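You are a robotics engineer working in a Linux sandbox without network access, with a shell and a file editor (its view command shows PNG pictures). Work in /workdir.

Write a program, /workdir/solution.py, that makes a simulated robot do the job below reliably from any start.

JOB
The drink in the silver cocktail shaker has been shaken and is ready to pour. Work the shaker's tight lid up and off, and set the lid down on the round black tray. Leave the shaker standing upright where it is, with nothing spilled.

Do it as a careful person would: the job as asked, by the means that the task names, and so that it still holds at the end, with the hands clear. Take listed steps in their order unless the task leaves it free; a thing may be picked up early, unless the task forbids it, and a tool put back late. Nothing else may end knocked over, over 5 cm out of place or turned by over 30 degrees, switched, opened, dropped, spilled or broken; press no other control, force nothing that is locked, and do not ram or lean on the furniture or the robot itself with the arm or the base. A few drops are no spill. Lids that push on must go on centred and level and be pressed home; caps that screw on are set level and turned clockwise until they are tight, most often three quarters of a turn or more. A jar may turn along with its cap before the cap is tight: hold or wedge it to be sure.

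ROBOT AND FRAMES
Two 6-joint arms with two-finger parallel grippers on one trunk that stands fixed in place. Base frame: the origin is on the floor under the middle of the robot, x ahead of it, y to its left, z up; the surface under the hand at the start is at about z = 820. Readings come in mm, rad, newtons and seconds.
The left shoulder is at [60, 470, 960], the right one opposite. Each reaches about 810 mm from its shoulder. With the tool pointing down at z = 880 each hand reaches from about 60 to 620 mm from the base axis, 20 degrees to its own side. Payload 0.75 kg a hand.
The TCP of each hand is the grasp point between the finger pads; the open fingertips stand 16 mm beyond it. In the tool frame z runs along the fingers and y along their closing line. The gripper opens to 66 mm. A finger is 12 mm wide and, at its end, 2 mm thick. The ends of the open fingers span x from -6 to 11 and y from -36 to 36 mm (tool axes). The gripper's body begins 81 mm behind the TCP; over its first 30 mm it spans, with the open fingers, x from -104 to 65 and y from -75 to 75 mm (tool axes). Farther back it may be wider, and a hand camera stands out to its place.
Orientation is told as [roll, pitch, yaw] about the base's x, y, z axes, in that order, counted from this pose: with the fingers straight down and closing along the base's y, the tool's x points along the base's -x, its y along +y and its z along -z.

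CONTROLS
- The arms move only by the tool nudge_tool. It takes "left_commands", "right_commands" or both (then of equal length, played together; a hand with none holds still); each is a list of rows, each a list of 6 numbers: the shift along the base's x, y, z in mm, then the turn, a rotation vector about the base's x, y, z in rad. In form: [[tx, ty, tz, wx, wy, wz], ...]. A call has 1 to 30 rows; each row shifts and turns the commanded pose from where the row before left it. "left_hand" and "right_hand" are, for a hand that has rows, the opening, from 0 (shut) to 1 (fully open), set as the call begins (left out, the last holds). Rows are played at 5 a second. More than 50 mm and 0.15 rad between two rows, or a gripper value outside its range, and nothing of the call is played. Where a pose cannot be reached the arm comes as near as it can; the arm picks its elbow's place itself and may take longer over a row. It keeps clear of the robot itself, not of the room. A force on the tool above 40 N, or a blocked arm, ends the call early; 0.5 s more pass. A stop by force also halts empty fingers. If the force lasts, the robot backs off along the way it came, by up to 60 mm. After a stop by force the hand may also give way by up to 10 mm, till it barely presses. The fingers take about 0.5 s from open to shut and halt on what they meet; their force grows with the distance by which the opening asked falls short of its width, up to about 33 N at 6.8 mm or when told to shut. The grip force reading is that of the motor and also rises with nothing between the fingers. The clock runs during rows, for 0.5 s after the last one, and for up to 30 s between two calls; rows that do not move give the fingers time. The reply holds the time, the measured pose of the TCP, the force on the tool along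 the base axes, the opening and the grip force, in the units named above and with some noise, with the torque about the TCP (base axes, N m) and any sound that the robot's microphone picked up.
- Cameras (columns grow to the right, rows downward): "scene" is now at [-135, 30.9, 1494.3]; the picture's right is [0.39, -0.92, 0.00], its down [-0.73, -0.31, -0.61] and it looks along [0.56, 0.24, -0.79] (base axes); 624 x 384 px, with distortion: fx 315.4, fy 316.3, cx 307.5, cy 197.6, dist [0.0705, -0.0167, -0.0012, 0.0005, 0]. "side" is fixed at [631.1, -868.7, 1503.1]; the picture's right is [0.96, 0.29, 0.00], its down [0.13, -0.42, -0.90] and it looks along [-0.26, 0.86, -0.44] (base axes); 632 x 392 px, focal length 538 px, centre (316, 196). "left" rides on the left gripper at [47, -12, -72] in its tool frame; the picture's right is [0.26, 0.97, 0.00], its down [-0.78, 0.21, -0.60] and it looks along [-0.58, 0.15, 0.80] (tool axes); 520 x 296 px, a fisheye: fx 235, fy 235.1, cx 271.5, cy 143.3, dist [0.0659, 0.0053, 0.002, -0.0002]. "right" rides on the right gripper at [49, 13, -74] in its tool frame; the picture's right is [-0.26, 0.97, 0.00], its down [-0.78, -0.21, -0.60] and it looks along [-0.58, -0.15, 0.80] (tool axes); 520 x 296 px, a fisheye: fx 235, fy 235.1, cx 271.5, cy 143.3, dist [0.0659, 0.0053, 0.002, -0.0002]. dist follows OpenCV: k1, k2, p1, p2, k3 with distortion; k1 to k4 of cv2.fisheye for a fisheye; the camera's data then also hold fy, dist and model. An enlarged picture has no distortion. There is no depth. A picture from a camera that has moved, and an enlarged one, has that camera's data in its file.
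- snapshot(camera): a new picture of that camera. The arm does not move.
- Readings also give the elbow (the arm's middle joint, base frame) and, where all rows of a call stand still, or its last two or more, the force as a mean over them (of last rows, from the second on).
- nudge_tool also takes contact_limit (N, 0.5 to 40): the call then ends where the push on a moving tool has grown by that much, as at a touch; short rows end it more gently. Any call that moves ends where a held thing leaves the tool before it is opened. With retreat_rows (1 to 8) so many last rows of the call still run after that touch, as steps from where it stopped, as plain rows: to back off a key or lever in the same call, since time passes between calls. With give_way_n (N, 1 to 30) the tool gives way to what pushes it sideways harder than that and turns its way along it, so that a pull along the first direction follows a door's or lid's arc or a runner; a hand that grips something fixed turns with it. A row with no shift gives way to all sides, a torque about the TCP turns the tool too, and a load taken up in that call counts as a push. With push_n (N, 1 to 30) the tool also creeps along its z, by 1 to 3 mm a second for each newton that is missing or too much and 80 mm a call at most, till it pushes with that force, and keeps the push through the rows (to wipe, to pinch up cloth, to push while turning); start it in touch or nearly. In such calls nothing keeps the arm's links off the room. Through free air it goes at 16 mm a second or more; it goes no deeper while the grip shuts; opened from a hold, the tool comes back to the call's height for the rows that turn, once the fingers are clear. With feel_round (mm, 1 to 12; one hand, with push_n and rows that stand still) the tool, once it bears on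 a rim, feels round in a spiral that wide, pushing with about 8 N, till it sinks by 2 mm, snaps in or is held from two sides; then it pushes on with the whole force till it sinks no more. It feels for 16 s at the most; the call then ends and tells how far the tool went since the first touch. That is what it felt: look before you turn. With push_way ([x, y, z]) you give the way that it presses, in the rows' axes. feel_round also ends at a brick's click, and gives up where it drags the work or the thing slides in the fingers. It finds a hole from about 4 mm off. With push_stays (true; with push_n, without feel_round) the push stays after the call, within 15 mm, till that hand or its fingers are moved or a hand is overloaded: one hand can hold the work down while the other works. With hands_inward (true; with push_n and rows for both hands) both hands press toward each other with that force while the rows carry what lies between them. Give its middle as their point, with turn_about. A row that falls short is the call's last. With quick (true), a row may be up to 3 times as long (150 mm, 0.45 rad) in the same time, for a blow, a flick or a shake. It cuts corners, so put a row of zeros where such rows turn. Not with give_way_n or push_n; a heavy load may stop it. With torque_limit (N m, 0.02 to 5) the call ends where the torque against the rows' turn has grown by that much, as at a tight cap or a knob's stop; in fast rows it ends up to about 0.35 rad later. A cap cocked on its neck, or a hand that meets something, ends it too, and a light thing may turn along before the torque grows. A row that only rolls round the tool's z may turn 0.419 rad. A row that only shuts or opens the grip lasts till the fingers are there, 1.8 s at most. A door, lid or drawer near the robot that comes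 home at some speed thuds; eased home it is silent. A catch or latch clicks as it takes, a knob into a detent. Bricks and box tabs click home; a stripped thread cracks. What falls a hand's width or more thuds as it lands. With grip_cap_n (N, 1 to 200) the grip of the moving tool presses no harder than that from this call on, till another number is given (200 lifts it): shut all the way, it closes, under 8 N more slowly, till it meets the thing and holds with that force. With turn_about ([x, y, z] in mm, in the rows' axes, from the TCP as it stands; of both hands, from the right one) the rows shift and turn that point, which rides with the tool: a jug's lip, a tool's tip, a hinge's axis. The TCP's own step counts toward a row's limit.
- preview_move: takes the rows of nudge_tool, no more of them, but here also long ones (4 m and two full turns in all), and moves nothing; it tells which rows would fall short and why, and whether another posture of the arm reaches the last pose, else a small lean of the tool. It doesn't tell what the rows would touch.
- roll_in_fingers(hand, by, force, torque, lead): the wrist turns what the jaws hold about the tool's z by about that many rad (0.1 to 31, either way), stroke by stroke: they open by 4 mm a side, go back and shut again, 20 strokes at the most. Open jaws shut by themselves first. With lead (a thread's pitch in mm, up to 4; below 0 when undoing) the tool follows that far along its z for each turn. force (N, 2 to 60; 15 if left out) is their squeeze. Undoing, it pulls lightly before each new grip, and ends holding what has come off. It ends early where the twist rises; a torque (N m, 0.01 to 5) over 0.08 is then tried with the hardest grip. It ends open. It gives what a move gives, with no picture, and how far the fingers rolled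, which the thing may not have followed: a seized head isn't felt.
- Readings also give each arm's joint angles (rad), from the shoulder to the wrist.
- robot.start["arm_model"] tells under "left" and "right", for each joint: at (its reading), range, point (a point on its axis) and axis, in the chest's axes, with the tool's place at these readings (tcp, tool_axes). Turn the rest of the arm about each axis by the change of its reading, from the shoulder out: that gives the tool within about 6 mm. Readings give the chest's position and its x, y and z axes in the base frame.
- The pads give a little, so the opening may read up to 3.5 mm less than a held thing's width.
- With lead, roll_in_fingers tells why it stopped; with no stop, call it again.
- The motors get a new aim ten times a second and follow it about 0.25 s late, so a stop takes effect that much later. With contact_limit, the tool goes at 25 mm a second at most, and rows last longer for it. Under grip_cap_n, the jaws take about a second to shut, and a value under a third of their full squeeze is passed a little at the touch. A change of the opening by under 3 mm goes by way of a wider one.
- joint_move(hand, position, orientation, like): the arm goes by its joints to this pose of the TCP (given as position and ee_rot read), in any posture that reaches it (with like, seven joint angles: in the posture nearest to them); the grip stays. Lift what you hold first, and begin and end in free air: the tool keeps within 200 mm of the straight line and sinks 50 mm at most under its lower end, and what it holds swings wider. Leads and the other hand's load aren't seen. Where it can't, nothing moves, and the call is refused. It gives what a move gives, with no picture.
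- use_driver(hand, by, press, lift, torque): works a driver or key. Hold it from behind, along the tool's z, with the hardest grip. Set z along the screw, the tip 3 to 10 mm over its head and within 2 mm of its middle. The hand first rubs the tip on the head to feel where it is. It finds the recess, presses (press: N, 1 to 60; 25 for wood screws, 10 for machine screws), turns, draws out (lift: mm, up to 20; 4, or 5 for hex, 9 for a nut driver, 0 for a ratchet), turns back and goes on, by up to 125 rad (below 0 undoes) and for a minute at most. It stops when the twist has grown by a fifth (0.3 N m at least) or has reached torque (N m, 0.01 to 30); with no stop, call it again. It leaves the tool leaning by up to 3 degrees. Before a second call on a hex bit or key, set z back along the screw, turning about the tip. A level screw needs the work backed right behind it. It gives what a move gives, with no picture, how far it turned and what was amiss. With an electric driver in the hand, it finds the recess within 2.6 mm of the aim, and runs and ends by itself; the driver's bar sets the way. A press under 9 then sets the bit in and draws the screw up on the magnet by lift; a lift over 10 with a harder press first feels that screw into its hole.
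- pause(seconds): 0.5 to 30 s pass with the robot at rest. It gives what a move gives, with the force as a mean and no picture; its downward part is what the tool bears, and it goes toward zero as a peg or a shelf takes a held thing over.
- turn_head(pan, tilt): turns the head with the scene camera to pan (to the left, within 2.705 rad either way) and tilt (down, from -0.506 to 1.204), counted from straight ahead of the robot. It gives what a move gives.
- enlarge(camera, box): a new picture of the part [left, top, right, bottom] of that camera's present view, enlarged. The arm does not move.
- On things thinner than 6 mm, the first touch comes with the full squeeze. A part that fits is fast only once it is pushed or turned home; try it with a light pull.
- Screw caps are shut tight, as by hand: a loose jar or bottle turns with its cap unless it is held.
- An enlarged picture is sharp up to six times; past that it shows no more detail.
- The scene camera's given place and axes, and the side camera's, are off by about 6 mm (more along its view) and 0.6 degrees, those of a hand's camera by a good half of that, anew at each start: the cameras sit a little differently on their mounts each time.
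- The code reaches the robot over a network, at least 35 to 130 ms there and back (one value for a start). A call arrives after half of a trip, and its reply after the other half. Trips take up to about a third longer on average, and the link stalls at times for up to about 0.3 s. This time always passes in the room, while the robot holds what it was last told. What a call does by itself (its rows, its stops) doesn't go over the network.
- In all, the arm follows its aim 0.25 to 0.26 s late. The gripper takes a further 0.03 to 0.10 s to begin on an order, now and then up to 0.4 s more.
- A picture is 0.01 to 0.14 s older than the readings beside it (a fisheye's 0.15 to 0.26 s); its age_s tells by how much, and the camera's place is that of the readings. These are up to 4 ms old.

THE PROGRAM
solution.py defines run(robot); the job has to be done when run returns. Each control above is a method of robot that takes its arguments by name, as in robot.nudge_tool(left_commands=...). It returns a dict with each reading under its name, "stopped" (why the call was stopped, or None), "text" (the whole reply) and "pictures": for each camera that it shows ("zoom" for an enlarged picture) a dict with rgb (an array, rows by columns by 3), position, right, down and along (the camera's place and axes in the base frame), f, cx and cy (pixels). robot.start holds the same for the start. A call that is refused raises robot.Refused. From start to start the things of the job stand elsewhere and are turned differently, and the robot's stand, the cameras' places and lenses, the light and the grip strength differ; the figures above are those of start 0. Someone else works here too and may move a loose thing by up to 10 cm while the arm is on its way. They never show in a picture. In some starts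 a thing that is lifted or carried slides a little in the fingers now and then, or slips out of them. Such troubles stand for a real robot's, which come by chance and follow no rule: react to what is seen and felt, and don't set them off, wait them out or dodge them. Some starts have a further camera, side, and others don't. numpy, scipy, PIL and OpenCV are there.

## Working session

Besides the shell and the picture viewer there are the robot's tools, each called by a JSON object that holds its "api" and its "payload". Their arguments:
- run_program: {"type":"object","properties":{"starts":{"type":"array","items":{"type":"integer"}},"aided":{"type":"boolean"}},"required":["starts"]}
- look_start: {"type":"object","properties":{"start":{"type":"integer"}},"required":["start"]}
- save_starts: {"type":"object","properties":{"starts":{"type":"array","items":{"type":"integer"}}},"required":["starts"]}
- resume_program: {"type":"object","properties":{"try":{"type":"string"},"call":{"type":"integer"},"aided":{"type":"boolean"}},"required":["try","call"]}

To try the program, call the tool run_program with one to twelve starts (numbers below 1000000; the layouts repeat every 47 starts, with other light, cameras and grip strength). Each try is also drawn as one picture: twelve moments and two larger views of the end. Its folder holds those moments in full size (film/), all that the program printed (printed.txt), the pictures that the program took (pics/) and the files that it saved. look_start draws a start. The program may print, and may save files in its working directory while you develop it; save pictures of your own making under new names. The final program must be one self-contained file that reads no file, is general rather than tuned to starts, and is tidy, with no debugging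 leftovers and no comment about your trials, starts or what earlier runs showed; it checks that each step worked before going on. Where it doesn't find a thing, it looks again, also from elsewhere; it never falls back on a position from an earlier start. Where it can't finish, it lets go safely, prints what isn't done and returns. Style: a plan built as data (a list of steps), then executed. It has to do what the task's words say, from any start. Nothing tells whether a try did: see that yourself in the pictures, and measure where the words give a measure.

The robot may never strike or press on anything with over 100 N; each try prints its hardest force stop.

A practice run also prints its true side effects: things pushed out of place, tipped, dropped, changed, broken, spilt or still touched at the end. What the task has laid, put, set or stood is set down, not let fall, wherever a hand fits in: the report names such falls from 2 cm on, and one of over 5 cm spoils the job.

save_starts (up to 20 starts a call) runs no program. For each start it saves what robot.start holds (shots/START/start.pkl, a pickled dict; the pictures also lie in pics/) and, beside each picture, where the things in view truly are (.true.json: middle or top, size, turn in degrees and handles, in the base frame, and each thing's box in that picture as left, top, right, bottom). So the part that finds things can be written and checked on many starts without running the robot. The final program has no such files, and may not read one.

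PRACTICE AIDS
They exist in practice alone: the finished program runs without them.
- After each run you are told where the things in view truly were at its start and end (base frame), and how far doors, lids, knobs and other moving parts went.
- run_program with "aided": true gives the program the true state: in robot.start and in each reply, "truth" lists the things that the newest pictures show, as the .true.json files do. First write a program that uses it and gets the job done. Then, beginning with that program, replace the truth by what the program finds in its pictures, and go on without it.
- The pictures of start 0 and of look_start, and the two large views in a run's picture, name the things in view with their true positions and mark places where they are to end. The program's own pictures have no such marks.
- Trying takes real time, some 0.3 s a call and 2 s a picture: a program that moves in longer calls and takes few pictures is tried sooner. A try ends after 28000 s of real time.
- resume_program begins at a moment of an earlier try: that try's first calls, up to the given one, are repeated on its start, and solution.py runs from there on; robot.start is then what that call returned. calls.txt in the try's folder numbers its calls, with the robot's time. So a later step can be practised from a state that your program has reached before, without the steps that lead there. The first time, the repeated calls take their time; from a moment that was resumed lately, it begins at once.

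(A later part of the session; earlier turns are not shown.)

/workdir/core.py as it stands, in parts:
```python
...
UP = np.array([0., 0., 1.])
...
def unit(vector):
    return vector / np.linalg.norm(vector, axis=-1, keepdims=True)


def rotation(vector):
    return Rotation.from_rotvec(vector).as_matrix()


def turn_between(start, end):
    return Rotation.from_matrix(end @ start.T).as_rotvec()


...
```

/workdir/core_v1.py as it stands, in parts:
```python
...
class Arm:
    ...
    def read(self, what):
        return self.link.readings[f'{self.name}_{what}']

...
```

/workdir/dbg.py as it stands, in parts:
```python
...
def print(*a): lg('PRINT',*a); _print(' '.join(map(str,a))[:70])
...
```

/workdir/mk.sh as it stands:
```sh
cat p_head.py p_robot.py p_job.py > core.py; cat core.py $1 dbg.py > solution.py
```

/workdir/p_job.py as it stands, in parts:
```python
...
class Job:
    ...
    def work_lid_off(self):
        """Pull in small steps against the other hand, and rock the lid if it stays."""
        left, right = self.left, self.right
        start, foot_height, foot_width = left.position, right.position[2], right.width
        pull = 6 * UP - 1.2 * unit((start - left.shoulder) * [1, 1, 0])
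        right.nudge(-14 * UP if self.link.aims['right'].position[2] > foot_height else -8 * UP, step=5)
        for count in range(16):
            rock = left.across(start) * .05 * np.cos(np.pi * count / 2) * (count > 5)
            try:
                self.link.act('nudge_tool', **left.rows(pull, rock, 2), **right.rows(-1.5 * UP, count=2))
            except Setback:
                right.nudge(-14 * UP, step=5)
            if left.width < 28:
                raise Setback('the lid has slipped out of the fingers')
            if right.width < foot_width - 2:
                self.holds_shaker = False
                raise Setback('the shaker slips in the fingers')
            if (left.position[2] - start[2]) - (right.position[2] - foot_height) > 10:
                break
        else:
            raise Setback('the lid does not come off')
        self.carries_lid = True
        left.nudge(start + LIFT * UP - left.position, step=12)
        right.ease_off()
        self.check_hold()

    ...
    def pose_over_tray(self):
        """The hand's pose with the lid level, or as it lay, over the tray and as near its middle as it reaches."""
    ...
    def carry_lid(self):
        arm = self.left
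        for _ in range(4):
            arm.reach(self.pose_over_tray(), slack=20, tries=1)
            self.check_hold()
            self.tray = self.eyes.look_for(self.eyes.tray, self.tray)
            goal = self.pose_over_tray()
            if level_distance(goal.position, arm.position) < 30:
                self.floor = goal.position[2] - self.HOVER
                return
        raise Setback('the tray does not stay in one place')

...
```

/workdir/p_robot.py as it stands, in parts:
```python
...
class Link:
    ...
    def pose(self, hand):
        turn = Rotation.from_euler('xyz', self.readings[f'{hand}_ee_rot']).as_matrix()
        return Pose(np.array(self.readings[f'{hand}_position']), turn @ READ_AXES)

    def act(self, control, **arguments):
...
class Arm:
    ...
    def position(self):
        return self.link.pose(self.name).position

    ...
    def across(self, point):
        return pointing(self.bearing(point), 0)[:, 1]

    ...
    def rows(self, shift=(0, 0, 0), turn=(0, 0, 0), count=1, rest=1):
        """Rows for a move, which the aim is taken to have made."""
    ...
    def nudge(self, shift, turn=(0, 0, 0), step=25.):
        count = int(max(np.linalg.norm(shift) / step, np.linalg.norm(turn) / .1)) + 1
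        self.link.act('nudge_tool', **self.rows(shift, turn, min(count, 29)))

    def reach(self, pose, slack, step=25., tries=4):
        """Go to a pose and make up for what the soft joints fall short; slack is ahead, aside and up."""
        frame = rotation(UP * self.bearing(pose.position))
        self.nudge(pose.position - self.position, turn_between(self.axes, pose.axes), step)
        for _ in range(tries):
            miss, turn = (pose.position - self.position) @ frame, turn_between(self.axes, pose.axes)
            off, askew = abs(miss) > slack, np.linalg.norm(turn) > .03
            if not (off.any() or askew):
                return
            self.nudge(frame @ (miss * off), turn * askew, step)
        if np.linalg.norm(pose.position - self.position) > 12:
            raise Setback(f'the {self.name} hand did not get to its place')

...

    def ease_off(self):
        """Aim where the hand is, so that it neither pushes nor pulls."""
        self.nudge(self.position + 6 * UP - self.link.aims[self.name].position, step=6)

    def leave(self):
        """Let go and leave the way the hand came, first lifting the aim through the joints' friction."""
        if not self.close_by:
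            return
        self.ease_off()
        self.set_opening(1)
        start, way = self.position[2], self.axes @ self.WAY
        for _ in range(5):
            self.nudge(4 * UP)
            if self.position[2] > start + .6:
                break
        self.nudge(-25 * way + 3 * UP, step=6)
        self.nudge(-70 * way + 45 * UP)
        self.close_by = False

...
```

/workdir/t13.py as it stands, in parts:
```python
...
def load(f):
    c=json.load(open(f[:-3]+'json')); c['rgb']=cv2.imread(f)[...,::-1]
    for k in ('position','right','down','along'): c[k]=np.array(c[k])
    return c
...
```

```bash
cd /workdir; awk '/===== hold_shaker/,/===== clear_shaker/' runs/022_start18/log.txt | cut -c1-200 | tail -110
```

```text
    l c[ 11.3 -18.1  -5.8] p[ 324.3  -28.8 1039.8] F[-9.  14.  -3.6] w66.0 g0.1 q[ 1. 26. -3.]
    # stops so far: 2, the hardest at 42 N
[71] enlarge t=None left
>> look left [-0.4 -2.9  1. ] 0.39
>> fit 0.249 [ 334.5  -48.6 1005.4] d [-0.5  0.  -0.6] tilt [-1.4 -1.8]
[72] nudge_tool t=113.6
    l c[  8.7 -19.1  -6.1] p[ 334.1  -46.5 1033.6] F[-6.9 15.6 -4.4] w66.0 g0.0 q[-0. 27. -2.]
    # stops so far: 2, the hardest at 42 N
[73] nudge_tool t=114.7
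    l c[-1.4 -0.8  0. ] p[ 332.4  -47.3 1033.6] F[-6.2 14.8 -4.2] w66.0 g0.0 q[-1. 27. -2.]
    # stops so far: 2, the hardest at 42 N
[74] nudge_tool t=116.5
    l c[0. 0. 0.] p[ 332.2  -48.1 1033.8] F[-8.1 15.   0.2] w32.5 g28.2 q[ 0. 28. -3.]
    T shaker[338.0, -43.0, 906.0] y112.0 t1 er lid[338.0, -44.0, 1008.0] y111.0 t1
    # stops so far: 2, the hardest at 42 N
[75] enlarge t=None left
>> look left [-0.4 -2.9  1. ] 0.39
>> fit 0.24 [ 333.6  -48.5 1005.8] d [-0.9  0.   0.5] tilt [ 0.7 -4.8]
===== work_lid_off
[76] nudge_tool t=119.2
    r c[ 0.  0. -8.] p[352.7 -57.1 843. ] F[ -7.4 -11.5  19.1] w63.1 g26.9 q[ -1. -45.   0.]
    T shaker[338.0, -43.0, 906.0] y112.0 t1 er lid[338.0, -45.0, 1008.0] y111.0 t1
    # stops so far: 2, the hardest at 42 N
[77] nudge_tool t=120.5
    l c[-0.6  1.1  6. ] p[ 332.3  -47.8 1034.9] F[-6.7  9.8 -5. ] w32.5 g28.0 q[ 0. 28. -3.]
    r c[ 0.   0.  -1.5] p[352.6 -56.7 843.5] F[ -6.  -10.4  19.9] w63.1 g27.6 q[ -1. -46.   0.]
    T shaker[337.0, -42.0, 907.0] y112.0 t1 er lid[338.0, -44.0, 1009.0] y111.0 t1
    # stops so far: 2, the hardest at 42 N
[78] nudge_tool t=121.7
    l c[-0.6  1.1  6. ] p[ 332.3  -47.1 1035.5] F[-3.6  8.1 -6.9] w32.5 g28.0 q[ 0. 29. -3.]
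    r c[ 0.   0.  -1.5] p[352.6 -56.1 844. ] F[ -7.8 -13.2  21.5] w63.1 g27.1 q[ -1. -46.   0.]
    T shaker[337.0, -42.0, 907.0] y112.0 t1 er lid[337.0, -44.0, 1009.0] y111.0 t1
    # stops so far: 2, the hardest at 42 N
[79] nudge_tool t=123.0
    l c[-0.6  1.1  6. ] p[ 332.1  -45.9 1036.1] F[-4.1  8.5 -9. ] w32.5 g28.4 q[ 0. 30. -3.]
    r c[ 0.   0.  -1.5] p[352.3 -55.7 844.3] F[-10.  -13.   22.4] w63.1 g26.6 q[ -1. -46.   0.]
    T shaker[337.0, -41.0, 908.0] y112.0 t1 er lid[337.0, -42.0, 1010.0] y111.0 t1
    # stops so far: 2, the hardest at 42 N
[80] nudge_tool t=124.2
    l c[-0.6  1.1  6. ] p[ 332.   -44.7 1036.5] F[ -1.9   5.8 -11.5] w32.5 g28.3 q[ 0. 31. -3.]
    r c[ 0.   0.  -1.5] p[351.9 -54.9 844.7] F[-11.  -15.8  24.3] w63.1 g27.1 q[ -1. -47.  -0.]
    T shaker[337.0, -40.0, 908.0] y112.0 t1 er lid[336.0, -42.0, 1010.0] y111.0 t1
    # stops so far: 2, the hardest at 42 N
[81] nudge_tool t=125.5 HEARD pop
    l c[-0.6  1.1  6. ] p[ 331.8  -46.2 1042.5] F[-0.8  1.6 -8.9] w32.5 g28.0 q[ 0. 32. -3.]
    r c[ 0.   0.  -1.5] p[352.3 -55.  844.8] F[-12.6 -17.3  30.4] w63.1 g26.7 q[ -0. -47.   0.]
    T shaker[337.0, -41.0, 908.0] y112.0 t1 er lid[336.0, -43.0, 1016.0] y111.0 t1
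    # stops so far: 2, the hardest at 42 N
[82] nudge_tool t=126.8 STOP=stopped in row 3 (right hand): the force on the tool passed its limit at 40 N (the readings are from after the stop); the commanded pose is now the measured one
    l c[-0.6  1.1  6. ] p[ 331.7  -45.7 1044.6] F[ 2.6 -3.   1.8] w32.5 g27.5 q[ 0. 33. -3.]
    r c[ 0.   0.  -1.5] p[352.  -54.5 845.1] F[1.2 1.6 3.6] w63.1 g27.2 q[ -1. -47.   0.]
    T shaker[337.0, -41.0, 909.0] y112.0 t1 er lid[336.0, -42.0, 1018.0] y111.0 t1
    # stops so far: 3, the hardest at 42 N
    # stopped in row 3 (right hand): the force on the tool passed its limit at 40 N (the readings are from after the stop); the commanded pose is now the measured one
[83] nudge_tool t=128.3
    r c[  0.   0. -14.] p[352.2 -53.3 847.1] F[-13.2 -18.4  27.4] w63.1 g27.2 q[ -1. -49.   1.]
    T shaker[336.0, -40.0, 911.0] y112.0 t2 er lid[336.0, -43.0, 1019.0] y111.0 t1
    # stops so far: 3, the hardest at 42 N
[84] nudge_tool t=129.6
    l c[-0.6  1.1  6. ] p[ 332.3  -47.7 1041.1] F[  9.1 -17.8   3.6] w32.5 g27.7 q[ 0. 29. -3.]
    r c[ 0.   0.  -1.5] p[352.4 -53.1 847.5] F[-14.2 -19.8  31. ] w63.1 g27.5 q[ -1. -50.   1.]
    T shaker[336.0, -40.0, 911.0] y112.0 t2 er lid[337.0, -44.0, 1015.0] y111.0 t1
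    # stops so far: 3, the hardest at 42 N
[85] nudge_tool t=130.4 STOP=stopped in row 2 (right hand): the force on the tool passed its limit at 40 N (the readings are from after the stop); the commanded pose is now the measured one
    l c[-0.6  1.1  6. ] p[ 332.4  -47.6 1041.3] F[ 1.9 -2.8  1.5] w32.5 g28.5 q[ 0. 29. -3.]
    r c[ 0.   0.  -1.5] p[352.1 -52.8 847.5] F[-0.7 -1.   5. ] w63.1 g26.7 q[ -1. -50.   1.]
    T shaker[337.0, -40.0, 911.0] y112.0 t2 er lid[337.0, -44.0, 1015.0] y111.0 t1
    # stops so far: 4, the hardest at 42 N
    # stopped in row 2 (right hand): the force on the tool passed its limit at 40 N (the readings are from after the stop); the commanded pose is now the measured one
[86] nudge_tool t=131.9
    r c[  0.   0. -14.] p[352.5 -52.1 849.1] F[-12.4 -18.4  29.9] w63.1 g27.1 q[  0. -51.   1.]
    T shaker[337.0, -40.0, 913.0] y112.0 t3 er lid[337.0, -44.0, 1016.0] y111.0 t3
    # stops so far: 4, the hardest at 42 N
[87] nudge_tool t=133.2
    l c[-0.6  1.1  6. ] p[ 331.4  -44.3 1049.2] F[-6.3 14.1 -6.2] w32.5 g27.3 q[ 0. 34. -3.]
    r c[ 0.   0.  -1.5] p[351.  -50.7 850. ] F[-13.4 -18.5  29.1] w63.1 g27.3 q[ -0. -52.   0.]
    T shaker[335.0, -37.0, 914.0] y112.0 t2 er lid[335.0, -40.0, 1023.0] y110.0 t5
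    # stops so far: 4, the hardest at 42 N
[88] nudge_tool t=134.4
    l c[-0.6  1.1  6. ] p[ 331.4  -44.1 1051.5] F[-4.2  9.4 -6.2] w32.5 g28.1 q[ 0. 35. -3.]
    r c[ 0.   0.  -1.5] p[350.8 -50.2 850.1] F[-15.2 -20.8  29.7] w63.1 g27.3 q[ -0. -52.   0.]
    T shaker[334.0, -37.0, 914.0] y112.0 t2 er lid[335.0, -40.0, 1026.0] y110.0 t5
    # stops so far: 4, the hardest at 42 N
[89] nudge_tool t=135.7 STOP=stopped in row 3 (right hand): the force on the tool passed its limit at 40 N (the readings are from after the stop); the commanded pose is now the measured one
    l c[-0.6  1.1  6. ] p[ 331.8  -45.2 1048.7] F[-4.5  8.9 -7.7] w32.5 g28.1 q[ 0. 34. -3.]
    r c[ 0.   0.  -1.5] p[350.8 -49.5 850.3] F[-0.3  1.1  2.3] w63.1 g27.3 q[ -0. -53.   1.]
    T shaker[335.0, -37.0, 914.0] y112.0 t2 er lid[336.0, -41.0, 1022.0] y110.0 t4
    # stops so far: 5, the hardest at 42 N
    # stopped in row 3 (right hand): the force on the tool passed its limit at 40 N (the readings are from after the stop); the commanded pose is now the measured one
[90] nudge_tool t=137.1
    r c[  0.   0. -14.] p[350.7 -48.7 851.8] F[-12.2 -18.9  23.5] w63.1 g27.3 q[ -0. -55.   2.]
    T shaker[335.0, -36.0, 916.0] y112.0 t3 er lid[336.0, -41.0, 1023.0] y110.0 t4
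    # stops so far: 5, the hardest at 42 N
[91] nudge_tool t=138.4
    l c[-0.6  1.1  6. ] p[ 331.6  -44.5 1049.9] F[-4.3  7.3 -6.8] w32.5 g28.0 q[ 0. 34. -3.]
    r c[ 0.   0.  -1.5] p[347.9 -49.8 839.3] F[-6.4 -7.2 12.7] w63.1 g27.2 q[  0. -55.   1.]
    T shaker[333.0, -36.0, 904.0] y112.0 t2 er lid[335.0, -40.0, 1024.0] y110.0 t5
    # stops so far: 5, the hardest at 42 N
[92] nudge_tool t=139.8
    l c[ 0.6 -3.6 28.9] p[ 333.2  -47.5 1081.7] F[-5.4 10.4 -7.9] w32.5 g27.9 q[ 0. 41. -3.]
    T shaker[333.0, -36.0, 904.0] y112.0 t2 er lid[336.0, -44.0, 1056.0] y110.0 t4
    # stops so far: 5, the hardest at 42 N
[93] nudge_tool t=141.1
    r c[-2.9 -0.2 10.4] p[347.3 -49.3 839. ] F[ 2.2  4.8 -9.5] w63.1 g27.1 q[  0. -54.   1.]
    T shaker[333.0, -35.0, 903.0] y113.0 t2 er lid[336.0, -44.0, 1056.0] y110.0 t4
    # stops so far: 5, the hardest at 42 N
[94] enlarge t=None left
>> look left [-0.4 -2.9  1. ] 0.39
>> fit 0.269 [ 334.3  -47.8 1054.2] d [ 0.1 -0.9  0.1] tilt [ 0.8 -8. ]
===== clear_shaker
```

```bash
cd /workdir; python - <<'E'
import re
s=open('p_robot.py').read()
s=s.replace('''    def ease_off(self):
        """Aim where the hand is, so that it neither pushes nor pulls."""
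        self.nudge(self.position + 6 * UP - self.link.aims[self.name].position, step=6)
''','''    def press(self, depth):
        """The shift and turn by which the aim must lead for the soft joints to press straight down."""
        outward = unit((self.position - self.shoulder) * [1, 1, 0])
        return -depth * (UP + .3 * outward), depth * .0038 * self.across(self.position)

    def ease_off(self):
        """Aim where the hand is, so that it neither pushes nor pulls."""
        aim = self.link.aims[self.name]
        self.nudge(self.position + 6 * UP - aim.position, self.idle_turn(aim), step=6)

    def idle_turn(self, aim):
        return turn_between(aim.axes, self.axes) - .02 * self.across(self.position)
''')
open('p_robot.py','w').write(s)
E
python - <<'E'
import pickle,glob,numpy as np,re
from scipy.spatial.transform import Rotation as R
# aim minus measured pose of the right hand at rest before the grip
np.set_printoptions(precision=1,suppress=True,linewidth=200)
for d in sorted(glob.glob('/workdir/runs/022_*')):
    L=pickle.load(open(d+'/log.pkl','rb'))['log']
    aim={}
    out=[]
    for name,kw,r in L:
        for h,s in(('left',1),('right',-1)):
            if name=='joint_move' and kw['hand']==h: aim[h]=[np.array(kw['position']),R.from_euler('xyz',kw['orientation'])]
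            if name=='nudge_tool' and h+'_commands' in kw and h in aim:
                for row in kw[h+'_commands']: aim[h]=[aim[h][0]+row[:3],R.from_rotvec(row[3:])*aim[h][1]]
                if kw.get(h+'_hand')==0:
                    p=np.array(r[h+'_position']); u=(p-[60,470*s,0])*[1,1,0]; u/=np.linalg.norm(u); F=np.c_[u,np.cross([0,0,1],u),[0,0,1]]
                    out.append(f"{h[0]} {(aim[h][0]-p)@F} {np.degrees((aim[h][1]*R.from_euler('xyz',r[h+'_ee_rot']).inv()).as_rotvec()@F)} F{np.array(r[h+'_force'])@F}")
    print(d[-7:],' | '.join(out[:2]))
E
python rel.py work_lid_off 'runs/022_*' | cut -c1-250
```

```text
start11 r [ 4.7 -0.6  7.3] [-0.  -1.2 -0.2] F[-9.5  1.5  5.2] | l [ 1.5  1.  10.7] [-0.1 -1.3  0.1] F[-14.8  -2.2  -0.6]
start15 r [ 4.1 -1.3  8.4] [ 0.1 -1.3 -0. ] F[-14.5   1.5   5.5] | l [ 0.7 -1.3 11.4] [-0.1 -1.2 -0.2] F[-14.    1.4  -0.6]
start16 r [3.5 0.8 7.4] [ 0.1 -0.9 -0. ] F[-6.8 -1.   8. ] | l [ 1.5  0.6 13. ] [-0.1 -1.5  0.1] F[-25.   -0.7   0.4]
start17 r [ 3.6  2.2 11.3] [-0.  -1.2 -0. ] F[-15.4   0.    5.4] | l [-0.9  0.7  8. ] [-0.  -0.9  0.1] F[ 9.3 -0.9  6. ]
start18 r [4.5 0.3 5.9] [ 0.  -1.1  0.2] F[-8.8  0.2  5.1] | l [ 2.6 -0.2  7.9] [-0.  -1.2 -0. ] F[-14.7  -1.1   0.1]
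start19 r [ 4.1 -0.2 11.6] [ 0.3 -1.3 -0.2] F[-14.9   1.2   5.3] | l [2.6 0.7 9.1] [-0.  -1.   0.3] F[-13.9  -0.7  -1.7]
start21 r [ 3.3 -2.3  7.4] [-0.1 -1.  -0.3] F[-13.2   2.2   4.7] | l [ 2.5 -1.  11.1] [ 0.2 -1.2 -0. ] F[-20.6  -0.9  -0.9]
start22 r [3.9 1.6 9.3] [ 0.  -1.1  0.1] F[-12.    0.5   4.9] | l [ 3.  -1.7 10.2] [ 0.  -1.4  0.1] F[-17.5  -0.    0.2]
start24 r [3.5 1.6 8.3] [-0.1 -1.   0.2] F[-15.2  -1.5   4.8] | l [ 1.6 -1.1  9.2] [-0.3 -1.2  0. ] F[-10.1   1.3   1. ]
start25 r [5.  1.4 9.5] [ 0.1 -1.2  0. ] F[-17.5   0.4   4.5] | l [ 2.5 -1.7  9.8] [-0.  -1.2 -0. ] F[-18.7  -0.   -0.5]
start26 r [ 3.4 -0.8  4.4] [ 0.1 -0.9 -0.2] F[-12.3   1.7   7.3] | l [ 1.   1.1 11.7] [ 0.2 -1.2  0.1] F[-18.7   0.1   0.2]
start29 r [4.2 0.3 6.8] [ 0.1 -0.9 -0.1] F[-5.4  0.3  7.1] | l [ 1.8 -1.1  8.9] [-0.3 -1.1 -0.2] F[-11.1   1.2  -1. ]
022_start11 z853.6 23.2° w64.8: 3,-0,-0.7 21.7° s3,0 | 4,-0,-0.6 21.3° s3,0 | 4,0,-0.6 21.2° s4,1 | 5,1,-0.6 20.9° s4,2 | 5,1,-0.7 20.8° s4,2 | 6,0,-1.7 20.6° s5,1 | 6,0,-1.8 20.6° s5,1 | 6,0,-1.6 22.1° s5,1
022_start15 z862.0 21.7° w65.0: 2,-0,-0.7 20.2° s2,1 | 2,-0,-0.7 20.0° s2,1 | 3,0,-0.3 19.8° s3,1 | 4,0,-1.3 19.4° s4,1 | 4,0,-1.5 19.3° s4,1 | 4,0,-1.8 19.1° s4,2 | 4,0,-1.4 20.5° s4,1
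022_start16 z845.3 24.7° w63.7: 2,-0,-0.4 23.7° s1,-1 | 2,-0,0.1 23.3° s1,0 | 3,0,0.5 23.2° s2,1 | 3,0,0.7 23.0° s2,1 | 4,-0,1.3 22.8° s3,0 | 5,0,1.4 22.6° s3,0 | 5,0,1.6 22.5° s3,2 | 5,-0,1.6 22.4° s4,-0 | 5,-0,-0.4 24.0° s4,0
022_start17 z851.6 22.9° w63.2: 1,0,-0.5 21.8° s1,1 | 2,0,-0.5 21.6° s1,1 | 2,1,-0.2 21.3° s2,1 | 3,2,-0.1 21.1° s3,2 | 3,2,-0.1 21.1° s3,3 | 4,2,0.0 21.0° s4,4 | 5,3,-0.2 20.9° s4,5 | 4,2,-1.9 21.1° s4,3 | 4,2,-1.8 21.7° s3,2
022_start18 z841.7 25.4° w63.3: 3,-1,-2.1 23.8° s1,-0 | 3,-1,-2.2 23.8° s1,-0 | 3,-1,-2.2 23.7° s1,1 | 3,-0,-1.8 23.5° s2,1 | 4,1,-1.5 23.3° s2,1 | 4,1,-1.4 23.1° s2,3 | 5,2,0.7 21.8° s2,3
022_start19 z846.7 25.4° w63.5: 1,-1,-0.3 24.2° s1,-0 | 2,-1,-0.3 24.0° s2,1 | 2,-0,-0.3 23.8° s2,1 | 3,0,-0.2 23.6° s2,2 | 4,1,-0.3 23.5° s3,3 | 4,1,0.1 23.2° s4,3 | 4,0,-0.7 23.1° s4,2 | 4,0,-0.8 24.0° s4,1
022_start21 z852.3 23.2° w63.4: 2,-0,-1.1 22.1° s0,0 | 3,-0,-1.6 22.0° s0,0 | 3,0,-1.5 21.9° s1,1 | 3,0,-1.3 21.8° s0,1 | 3,0,-1.4 21.8° s1,1 | 3,-0,-1.2 21.6° s1,1 | 4,-0,-1.0 21.4° s1,1 | 4,-0,-0.8 21.3° s1,1 | 4,-1,-1.9 22.5° s2,-1
022_start22 z846.2 25.5° w64.5: 2,-0,-0.6 24.3° s1,-0 | 3,0,-1.3 24.1° s1,-0 | 3,1,-1.7 24.0° s2,0 | 4,1,-2.3 23.7° s2,0 | 4,1,-2.9 23.6° s2,2 | 4,1,-3.3 23.5° s2,2 | 4,1,-3.3 23.5° s2,1 | 4,0,-4.1 24.4° s3,-0
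022_start24 z851.6 23.8° w63.8: 2,-1,-0.3 22.6° s1,-0 | 2,-0,-0.3 22.3° s2,1 | 3,0,-0.2 22.0° s3,1 | 4,1,-0.4 21.9° s4,2 | 4,1,-0.2 21.5° s4,2 | 5,1,-0.6 21.5° s5,2 | 5,1,-0.5 21.3° s5,2 | 5,2,-0.7 22.9° s5,2
022_start25 z858.1 22.5° w64.9: 2,-0,-0.4 21.2° s1,-0 | 2,-0,-0.5 21.1° s2,0 | 2,0,-0.5 20.8° s3,1 | 3,1,-0.3 20.7° s4,2 | 4,2,-0.3 20.4° s5,2 | 4,1,-0.8 20.3° s5,2 | 5,1,-0.7 20.1° s5,2 | 6,1,-0.7 20.0° s6,2 | 6,1,-0.3 21.3° s6,2
022_start26 z845.2 25.3° w63.9: 2,-0,-1.3 23.6° s1,-0 | 2,-0,-1.5 23.5° s1,-0 | 2,1,-1.6 23.5° s1,1 | 2,1,-1.6 23.5° s1,1 | 3,1,-0.6 23.0° s2,1
022_start29 z856.5 23.5° w62.7: 2,-0,-0.4 22.1° s2,0 | 2,0,-0.5 21.9° s3,-0 | 3,1,-0.4 21.6° s4,0 | 5,1,-0.7 21.5° s5,2 | 5,1,-0.8 21.2° s5,2 | 5,1,-1.0 21.0° s5,2 | 6,1,-1.2 20.9° s6,1 | 6,1,-0.9 22.7° s6,1
```

```bash
cd /workdir; python - <<'E'
s=open('p_robot.py').read()
a=s.index('    def press(self, depth):'); b=s.index('    def leave(self):')
s=s[:a]+'''    def bearing_down(self, pose, depth):
        """The shift and turn of the aim at which the soft joints keep a pose and press straight down."""
        aim = self.link.aims[self.name]
        outward = unit((pose.position - self.shoulder) * [1, 1, 0])
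        axes = rotation(.0035 * depth * self.across(pose.position)) @ pose.axes
        return pose.position - depth * (UP + .4 * outward) - aim.position, turn_between(aim.axes, axes)

    def ease_off(self):
        """Aim just so far over the hand as it sags, so that it neither pushes nor pulls."""
        self.nudge(*self.bearing_down(self.link.pose(self.name), -6), step=6)

'''+s[b:]
open('p_robot.py','w').write(s)
s=open('p_job.py').read()
old=s[s.index("        start, foot_height, foot_width = left.position"):s.index("            if left.width < 28:")]
new='''        start, foot, foot_width = left.position, self.link.pose('right'), right.width
        pull = 6 * UP - 1.2 * unit((start - left.shoulder) * [1, 1, 0])
        right.nudge(*right.bearing_down(foot, 10), step=5)
        for count in range(16):
            rock = left.across(start) * .05 * np.cos(np.pi * count / 2) * (count > 5)
            press = right.bearing_down(foot, min(12 + 2.5 * count, 36))
            self.link.act('nudge_tool', **left.rows(pull, rock, 2), **right.rows(*press, 2))
'''
s=s.replace(old,new).replace("(right.position[2] - foot_height) > 10","(right.position[2] - foot.position[2]) > 10")
s=s.replace("            arm.reach(self.pose_over_tray(), slack=20, tries=1)\n","            goal = self.pose_over_tray()\n            arm.nudge(goal.position - arm.position, turn_between(arm.axes, goal.axes))\n")
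open('p_job.py','w').write(s)
E
sh mk.sh; grep -n "def carry_lid" -A14 p_job.py
```

```text
322:    def carry_lid(self):
323-        arm = self.left
324-        for _ in range(4):
325-            goal = self.pose_over_tray()
326-            arm.nudge(goal.position - arm.position, turn_between(arm.axes, goal.axes))
327-            self.check_hold()
328-            self.tray = self.eyes.look_for(self.eyes.tray, self.tray)
329-            goal = self.pose_over_tray()
330-            if level_distance(goal.position, arm.position) < 30:
331-                self.floor = goal.position[2] - self.HOVER
332-                return
333-        raise Setback('the tray does not stay in one place')
334-
335-    def set_lid_down(self):
336-        arm = self.left
```

```bash
cd /workdir; python - <<'E'
s=open('p_job.py').read()
old=s[s.index("        right.nudge(*right.bearing_down(foot, 10), step=5)"):s.index("            if left.width < 28:")]
new='''        depth = 10
        right.nudge(*right.bearing_down(foot, depth), step=5)
        for count in range(16):
            rock = left.across(start) * .05 * np.cos(np.pi * count / 2) * (count > 5)
            depth = min(depth + 2.5, 36)
            try:
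                self.link.act('nudge_tool', **left.rows(pull, rock, 2),
                              **right.rows(*right.bearing_down(foot, depth), 2))
            except Setback:
                depth /= 2
'''
s=s.replace(old,new)
s=s.replace("            goal = self.pose_over_tray()\n            arm.nudge(goal.position - arm.position, turn_between(arm.axes, goal.axes))\n","            arm.reach(self.pose_over_tray(), slack=20, tries=1)\n")
open('p_job.py','w').write(s)
s=open('p_robot.py').read()
s=s.replace("if np.linalg.norm(pose.position - self.position) > 12:","if (abs((pose.position - self.position) @ frame) - slack).max() > 10:")
open('p_robot.py','w').write(s)
E
sh mk.sh
```

```text
(no output)
```

{"api": "run_program", "payload": {"starts": [18,26,16,17,24,25], "aided": true}}

```text
start 18: the program ran to its end; ended at 134 s after 85 calls; force stops 0; side effects: none; picture: runs/023_start18/film.png
truly, at the start (base frame, mm): cocktail shaker middle [331.0, -48.0, 903.0], turned 120.0 degrees; round tray middle [411.0, 359.0, 832.0], turned 180.0 degrees; shaker lid middle [331.0, -48.0, 1005.0], turned 120.0 degrees; cocktail cherry middle [579.0, -252.0, 833.0], turned 60.0 degrees; cocktail cherry middle [579.0, -184.0, 833.0], turned -40.0 degrees; garnish dish middle [595.0, -220.0, 835.0], turned -88.0 degrees; cocktail cherry middle [611.0, -218.0, 833.0], turned 10.0 degrees; cocktail cherry middle [611.0, -286.0, 833.0], turned 110.0 degrees; cocktail cherry middle [611.0, -150.0, 833.0], turned -90.0 degrees; shot glass middle [585.0, 108.0, 850.0], turned -90.0 degrees; shot glass middle [585.0, 28.0, 850.0], turned -90.0 degrees
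truly, at the end (base frame, mm): cocktail shaker middle [338.0, -45.0, 903.0], turned 112.0 degrees; round tray middle [411.0, 359.0, 832.0], turned 180.0 degrees; shaker lid middle [396.0, 376.0, 852.0], turned 151.0 degrees; sugar glass middle [380.0, 648.0, 855.0], turned -90.0 degrees; bar spoon middle [555.0, -540.0, 824.0], turned -88.0 degrees; muddler middle [615.0, -520.0, 834.0], turned -93.0 degrees; ice bucket handle middle [496.0, 821.0, 987.0], turned to 93.0 degrees (shut 93.0, open -93.0); teaspoon middle [525.0, 648.0, 827.0], turned -10.0 degrees; cocktail glass middle [670.0, 648.0, 890.0], turned -90.0 degrees; cocktail cherry middle [611.0, -286.0, 833.0], turned 110.0 degrees; cocktail cherry middle [579.0, -252.0, 833.0], turned 60.0 degrees
truly, parts that move: ice bucket handle turns from 93 (shut) to -93 (open) degrees: 93 at the start, 93 to 93 on the way, 93 at the end; right glass cupboard door turns from 0 (shut) to 108 (open) degrees: 0 at the start, 0 to 0 on the way, 0 at the end; left glass cupboard door turns from 0 (shut) to 108 (open) degrees: 0 at the start, 0 to 0 on the way, 0 at the end
Done: the lid rests on the tray and the shaker stands open.

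start 26: the program ran to its end; ended at 132 s after 91 calls; force stops 0; side effects: none; picture: runs/023_start26/film.png
truly, at the start (base frame, mm): cocktail shaker middle [409.0, -111.0, 903.0], turned -39.0 degrees; round tray middle [552.0, 302.0, 832.0], turned -176.0 degrees; shaker lid middle [409.0, -111.0, 1005.0], turned -39.0 degrees; shot glass middle [635.0, 73.0, 850.0], turned -90.0 degrees
truly, at the end (base frame, mm): cocktail shaker middle [411.0, -110.0, 903.0], turned -39.0 degrees; round tray middle [552.0, 302.0, 832.0], turned -176.0 degrees; sugar glass middle [430.0, 613.0, 855.0], turned -90.0 degrees; shaker lid middle [550.0, 293.0, 852.0], turned -5.0 degrees; bar spoon middle [605.0, -490.0, 824.0], turned -88.0 degrees; teaspoon middle [575.0, 613.0, 827.0], turned -10.0 degrees; muddler middle [665.0, -470.0, 834.0], turned -93.0 degrees; cocktail glass middle [720.0, 613.0, 890.0], turned -90.0 degrees
truly, parts that move: right glass cupboard door turns from 0 (shut) to 108 (open) degrees: 0 at the start, 0 to 0 on the way, 0 at the end
Done: the lid rests on the tray and the shaker stands open.

start 16: the program ran to its end; ended at 135 s after 95 calls; force stops 0; side effects: none; picture: runs/023_start16/film.png
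truly, at the start (base frame, mm): cocktail shaker middle [505.0, -57.0, 903.0], turned 168.0 degrees; round tray middle [482.0, 363.0, 832.0], turned 93.0 degrees; shaker lid middle [505.0, -57.0, 1005.0], turned 168.0 degrees; shot glass middle [635.0, 75.0, 850.0], turned -90.0 degrees; shot glass middle [635.0, -5.0, 850.0], turned -90.0 degrees
truly, at the end (base frame, mm): cocktail shaker middle [510.0, -58.0, 903.0], turned 165.0 degrees; round tray middle [482.0, 363.0, 832.0], turned 93.0 degrees; shaker lid middle [482.0, 382.0, 852.0], turned -153.0 degrees; sugar glass middle [430.0, 615.0, 855.0], turned -90.0 degrees; bar spoon middle [605.0, -490.0, 824.0], turned -88.0 degrees; teaspoon middle [575.0, 615.0, 827.0], turned -10.0 degrees; muddler middle [665.0, -470.0, 834.0], turned -93.0 degrees; cocktail glass middle [720.0, 615.0, 890.0], turned -90.0 degrees
truly, parts that move: right glass cupboard door turns from 0 (shut) to 108 (open) degrees: 0 at the start, 0 to 0 on the way, 0 at the end
Done: the lid rests on the tray and the shaker stands open.

start 17: the program ran to its end; ended at 135 s after 94 calls; force stops 0; side effects: none; picture: runs/023_start17/film.png
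truly, at the start (base frame, mm): cocktail shaker middle [473.0, 106.0, 903.0], turned -125.0 degrees; round tray middle [469.0, 474.0, 832.0], turned 175.0 degrees; shaker lid middle [473.0, 106.0, 1005.0], turned -125.0 degrees; shot glass middle [635.0, 207.0, 850.0], turned -90.0 degrees; shot glass middle [635.0, 127.0, 850.0], turned -90.0 degrees; cocktail cherry middle [629.0, -84.0, 833.0], turned -40.0 degrees; cocktail cherry middle [629.0, -152.0, 833.0], turned 60.0 degrees
truly, at the end (base frame, mm): cocktail shaker middle [471.0, 109.0, 903.0], turned -125.0 degrees; round tray middle [469.0, 474.0, 832.0], turned 175.0 degrees; shaker lid middle [460.0, 464.0, 852.0], turned -80.0 degrees; bar spoon middle [605.0, -440.0, 824.0], turned -88.0 degrees; sugar glass middle [430.0, 747.0, 855.0], turned -90.0 degrees; muddler middle [665.0, -420.0, 834.0], turned -93.0 degrees; jigger middle [630.0, -685.0, 864.0], turned -90.0 degrees
truly, parts that move: right glass cupboard door turns from 0 (shut) to 108 (open) degrees: 0 at the start, 0 to 0 on the way, 0 at the end; left glass cupboard door turns from 0 (shut) to 108 (open) degrees: 0 at the start, 0 to 0 on the way, 0 at the end
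Done: the lid rests on the tray and the shaker stands open.

start 24: the program ran to its end; ended at 141 s after 96 calls; force stops 0; side effects: none; picture: runs/023_start24/film.png
truly, at the start (base frame, mm): cocktail shaker middle [439.0, 26.0, 903.0], turned 161.0 degrees; round tray middle [535.0, 290.0, 832.0], turned 85.0 degrees; shaker lid middle [439.0, 26.0, 1005.0], turned 161.0 degrees
truly, at the end (base frame, mm): cocktail shaker middle [443.0, 26.0, 903.0], turned 157.0 degrees; round tray middle [535.0, 290.0, 832.0], turned 85.0 degrees; sugar glass middle [480.0, 543.0, 855.0], turned -90.0 degrees; shaker lid middle [522.0, 282.0, 852.0], turned 178.0 degrees; teaspoon middle [625.0, 543.0, 827.0], turned -10.0 degrees; bar spoon middle [655.0, -540.0, 824.0], turned -88.0 degrees; tongs middle [460.0, 758.0, 835.0], turned -87.0 degrees; ice bucket handle middle [596.0, 821.0, 987.0], turned to 93.0 degrees (shut 93.0, open -93.0)
truly, parts that move: ice bucket handle turns from 93 (shut) to -93 (open) degrees: 93 at the start, 93 to 93 on the way, 93 at the end; right glass cupboard door turns from 0 (shut) to 108 (open) degrees: 0 at the start, 0 to 0 on the way, 0 at the end; left glass cupboard door turns from 0 (shut) to 108 (open) degrees: 0 at the start, 0 to 0 on the way, 0 at the end
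Done: the lid rests on the tray and the shaker stands open.

start 25: the program ran to its end; ended at 132 s after 93 calls; force stops 0; side effects: none; picture: runs/023_start25/film.png
truly, at the start (base frame, mm): cocktail shaker middle [482.0, 31.0, 903.0], turned -122.0 degrees; round tray middle [547.0, 344.0, 832.0], turned 174.0 degrees; shaker lid middle [482.0, 31.0, 1005.0], turned -122.0 degrees; cocktail cherry middle [629.0, -134.0, 833.0], turned -40.0 degrees; cocktail cherry middle [629.0, -202.0, 833.0], turned 60.0 degrees
truly, at the end (base frame, mm): cocktail shaker middle [481.0, 32.0, 903.0], turned -121.0 degrees; round tray middle [547.0, 344.0, 832.0], turned 174.0 degrees; sugar glass middle [460.0, 650.0, 855.0], turned -90.0 degrees; shaker lid middle [558.0, 350.0, 852.0], turned -89.0 degrees; bar spoon middle [605.0, -490.0, 824.0], turned -88.0 degrees; muddler middle [665.0, -470.0, 834.0], turned -93.0 degrees; teaspoon middle [605.0, 650.0, 827.0], turned -10.0 degrees
truly, parts that move: right glass cupboard door turns from 0 (shut) to 108 (open) degrees: 0 at the start, 0 to 0 on the way, 0 at the end
Done: the lid rests on the tray and the shaker stands open.
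```

```bash
cd /workdir; python pull.py 'runs/023_*'; python rel.py work_lid_off 'runs/023_*' | cut -c1-280; python rel.py release_shaker 'runs/023_*' | cut -c1-280; python summ.py 'runs/023_*' | cut -c1-250
```

```text
023_start16 g 33 Rz0 3.9 q6 [ 37. -26.] 
    R -3,2|0,8 s0/0; LR -20,-7|1,10 s0/0; LR -22,-10|1,10 s1/0; LR -24,-13|-2,11 s1/0; LR -24,-15|-1,12 s2/0; LR -8,-8|4,12POP s1/0; LR -6,-8|6,14 s1/0; L -31,-11|5,14 s1/0; R -27,-10|2,5 s1/0
023_start17 g 24 Rz0 4.6 q6 [ 23. -12.] 
    R -11,0|8,7 s0/0; LR -10,-5|13,6 s1/0; LR -8,-8|5,8 s1/0; LR -7,-9|16,9 s2/0; LR -7,-13|9,9 s2/0; LR -3,-14|-1,11 s3/0; LR -0,-10|2,11POP s2/0; L -0,-10|3,10 s3/0; R -1,-10|-11,8 s2/0
023_start18 g 28 Rz0 3.1 q6 [ 26. -41.] 
    R -13,-1|-7,12 s0/0; LR -12,-4|-2,13 s0/0; LR -11,-6|-2,13 s0/0; LR -10,-8|-4,13 s1/0; LR -2,-8|-4,14POP s1/0; LR 3,-8|-1,15 s1/0; L 1,-9|-2,15 s1/0; R 3,-8|-1,5 s1/0
023_start24 g 28 Rz0 4.1 q6 [ 22. -24.] 
    R -7,0|5,8 s0/0; LR -12,-6|-2,10 s1/0; LR -12,-8|2,9 s1/0; LR -13,-12|7,10 s2/0; LR -5,-8|3,12POP s2/0; LR -1,-10|6,11 s2/0; LR -1,-10|2,13 s2/0; L -3,-9|1,14 s2/0; R -1,-8|3,6 s2/0
023_start25 g 33 Rz0 3.8 q6 [ 28. -21.] 
    R -13,0|9,6 s0/0; LR -16,-6|11,6 s1/0; LR -13,-8|6,8 s2/0; LR -10,-8|5,10POP s2/0; LR -6,-9|9,10 s2/0; LR -1,-10|9,14 s2/0; LR -1,-10|3,10 s3/0; LR 23,3|3,13 s4/0; L -0,-9|2,14 s4/0; R 3,-7|1,5 s2/0
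023_start26 g 33 Rz0 4.4 q6 [ 38. -39.] 
    R -4,4|-5,12 s0/0; LR -21,-8|-5,12 s0/0; LR -17,-8|1,9 s1/0; LR -15,-10|-0,11 s1/0; LR -17,-12|-3,14 s2/0; LR -8,-9|0,15POP s1/0; L -31,-12|0,15 s1/0; R -27,-10|-3,4 s1/0
023_start16 z845.8 24.6° w64.2: 0,-0,-0.1 24.6° s0,0 | 0,0,-0.1 24.9° s0,0 | -0,0,-0.2 25.1° s-0,1 | -0,1,-0.2 25.2° s-0,1 | 0,1,-0.4 25.5° s1,2 | -1,0,-1.5 25.9° s-1,1 | -1,0,-2.1 26.1° s-1,1 | -1,0,-2.4 25.9° s-1,1
023_start17 z851.7 22.8° w63.5: 0,-0,-0.5 23.2° s0,0 | -0,-1,-0.8 23.3° s-1,1 | -1,-0,-1.2 23.6° s-1,1 | -1,0,-1.4 23.7° s-0,2 | -2,0,-2.0 24.2° s-0,2 | -2,1,-3.7 24.9° s-1,3 | -4,0,-5.6 25.2° s-2,1 | -4,1,-5.9 25.0° s-2,1
023_start18 z842.0 24.4° w63.3: 0,-0,-0.1 24.6° s0,0 | 0,-0,-0.5 24.6° s0,0 | 0,0,-1.0 24.8° s0,0 | -1,1,-3.0 25.5° s0,1 | -1,0,-4.3 25.7° s-1,1 | -2,0,-5.5 26.2° s-1,1 | -2,0,-5.9 26.1° s-1,1
023_start24 z847.6 24.6° w63.1: 0,-0,0.0 24.7° s0,0 | 0,0,-0.1 25.2° s-1,1 | -0,0,-0.2 25.3° s-1,1 | -0,1,-0.3 25.5° s-1,2 | -1,1,-1.0 25.7° s-2,1 | -1,1,-1.0 25.9° s-2,1 | -1,1,-1.9 26.5° s-2,1 | -1,1,-1.8 26.3° s-2,1
023_start25 z858.4 22.5° w64.8: -0,-0,-0.3 22.6° s0,0 | -1,0,-0.2 23.0° s-1,1 | -1,0,-0.1 23.2° s-1,2 | -1,0,-0.3 23.5° s-2,1 | -1,0,-0.5 23.8° s-2,1 | -1,1,-0.5 23.8° s-2,1 | -2,1,-0.7 24.1° s-3,2 | -2,0,-0.9 24.5° s-3,1 | -2,1,-0.5 24.3° s-2,1
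023_start26 z842.8 25.4° w63.8: 0,-0,0.0 25.4° s0,0 | 0,-0,-0.8 25.7° s0,0 | 0,0,-1.0 25.8° s1,1 | -0,0,-1.7 26.2° s0,1 | 0,0,-1.9 26.3° s1,2 | -1,-0,-4.2 26.8° s-1,1 | -1,0,-4.7 26.9° s-1,1
023_start16 z843.3 25.7° w63.6: -0,-0,0.1 25.7° s0,0 | G0,-0,0.2 25.5° s0,0 | -0,-0,-0.1 25.5° s0,0 | -1,-0,-1.9 26.1° s0,0 | -2,-0,-3.2 26.6° s0,0 | -2,-0,-4.3 27.0° s0,0 | -3,-0,-3.0 27.4° s0,0 | -28,-1,1.7 27.6° s0,0 | -95,3,52.9 27.1° s0,0
023_start17 z845.8 24.8° w62.6: 0,0,-0.1 24.3° s1,1 | G0,0,-0.6 24.4° s1,1 | -0,0,-2.3 24.7° s1,1 | -1,-0,-2.7 24.8° s1,1 | -1,0,-3.3 25.4° s1,1 | -2,0,-4.0 25.6° s1,1 | -2,0,-4.7 26.2° s1,1 | -27,0,-5.9 26.7° s1,1 | -95,1,44.7 26.5° s1,1
023_start18 z836.2 25.8° w62.3: 0,0,0.6 25.4° s1,-1 | G0,0,0.5 25.4° s1,-0 | -0,0,0.1 25.8° s1,-0 | -1,1,-2.3 26.5° s1,-0 | -2,0,-0.3 26.8° s1,-0 | -1,0,4.3 26.6° s1,-0 | -25,-0,7.9 26.9° s1,-0 | -93,-1,59.9 26.1° s1,-0
023_start24 z845.6 26.2° w62.7: 0,-0,0.0 26.0° s0,0 | G-0,-0,-0.1 26.0° s0,0 | -0,-0,-0.6 26.2° s0,0 | -1,-0,-2.2 26.7° s0,0 | -2,-0,-3.7 27.2° s0,0 | -3,-0,-5.7 27.8° s0,0 | -3,0,-2.7 27.9° s0,0 | -28,-1,3.0 28.0° s0,0 | -96,-0,55.9 27.4° s0,0
023_start25 z857.8 23.9° w64.3: 0,0,0.0 23.9° s0,0 | G0,-0,0.1 23.6° s0,0 | -0,-0,-0.7 23.7° s0,0 | -1,-0,-2.1 24.2° s0,0 | -2,-0,-3.4 24.7° s0,0 | -2,-1,-5.1 25.2° s0,0 | -3,-0,-5.8 25.7° s0,0 | -26,-1,-1.2 25.6° s0,0 | -94,-3,48.9 25.3° s0,0
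023_start26 z837.9 26.7° w63.0: 0,0,0.1 26.7° s0,0 | G-0,0,-0.5 26.9° s0,0 | -0,-0,-0.5 26.9° s0,0 | -1,-0,-2.0 27.5° s0,0 | -2,0,-0.5 27.8° s0,0 | -1,0,4.2 27.6° s0,0 | -26,-0,7.3 27.8° s0,0 | -93,-1,59.4 27.0° s0,0
023_start16 S[505 -57] [ 3.  -4.1]t0 [ 3.7 -4.8]t0 [ 3.  -4.1]t0 dyaw-3 lid-tray[ 0. 19. 20.]t0 pop[6] heard[]
    fits 25 28 25 21 20 21 20 29 24 24 25 24 25 24 34 15
023_start17 S[473 106] [1. 2.]t0 [2.4 1.7]t0 [1.3 3.4]t0 dyaw0 lid-tray[ -9. -10.  20.]t0 pop[7] heard[]
    fits 25 31 25 21 21 22 21 28 28 25 22 19 17 18 29 15
023_start18 S[331 -48] [ 4.1 -4.5]t0 [ 5.5 -4.8]t0 [ 6.3 -4.3]t0 dyaw-8 lid-tray[-15.  17.  20.]t0 pop[5] heard[]
    fits 22 29 21 21 18 21 22 28 28 25 24 23 22 18 30 13
023_start24 S[439  26] [ 2.4 -3.2]t0 [ 4.4 -4.2]t0 [ 2.4 -3.2]t0 dyaw-4 lid-tray[-13.  -8.  20.]t0 pop[5] heard[]
    fits 24 29 26 23 19 21 26 28 26 21 20 20 17 20 33 12
023_start25 S[482  31] [0.8 0.6]t0 [2.2 0.5]t0 [0.1 1.4]t0 dyaw1 lid-tray[11.  6. 20.]t0 pop[4] heard[]
    fits 25 30 24 20 21 21 21 26 28 26 22 22 20 22 31 14
023_start26 S[ 409 -111] [ 0.7 -0.7]t0 [ 2.1 -0.7]t0 [ 2.1 -0.7]t0 dyaw0 lid-tray[-2. -9. 20.]t0 pop[6] heard[]
    fits 21 27 19 21 22 21 19 28 29 25 23 24 25 19 35 13
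```

```bash
cd /workdir; python - <<'E'
s=open('p_job.py').read()
s=s.replace("depth = min(depth + 2.5, 36)","depth = min(depth + 2, 22)")
open('p_job.py','w').write(s)
s=open('p_robot.py').read()
s=s.replace(".0035 * depth",".003 * depth").replace("(UP + .4 * outward)","(UP + .35 * outward)")
old=s[s.index("        start, way = self.position[2]"):s.index("        self.nudge(-25 * way")]
new='''        start, way = self.link.pose(self.name), self.axes @ self.WAY
        for lift in range(10, 30, 4):
            self.nudge(*self.bearing_down(start, -lift))
            if self.position[2] > start.position[2] + .6:
                break
'''
s=s.replace(old,new)
open('p_robot.py','w').write(s)
E
sh mk.sh
```

```text
(no output)
```

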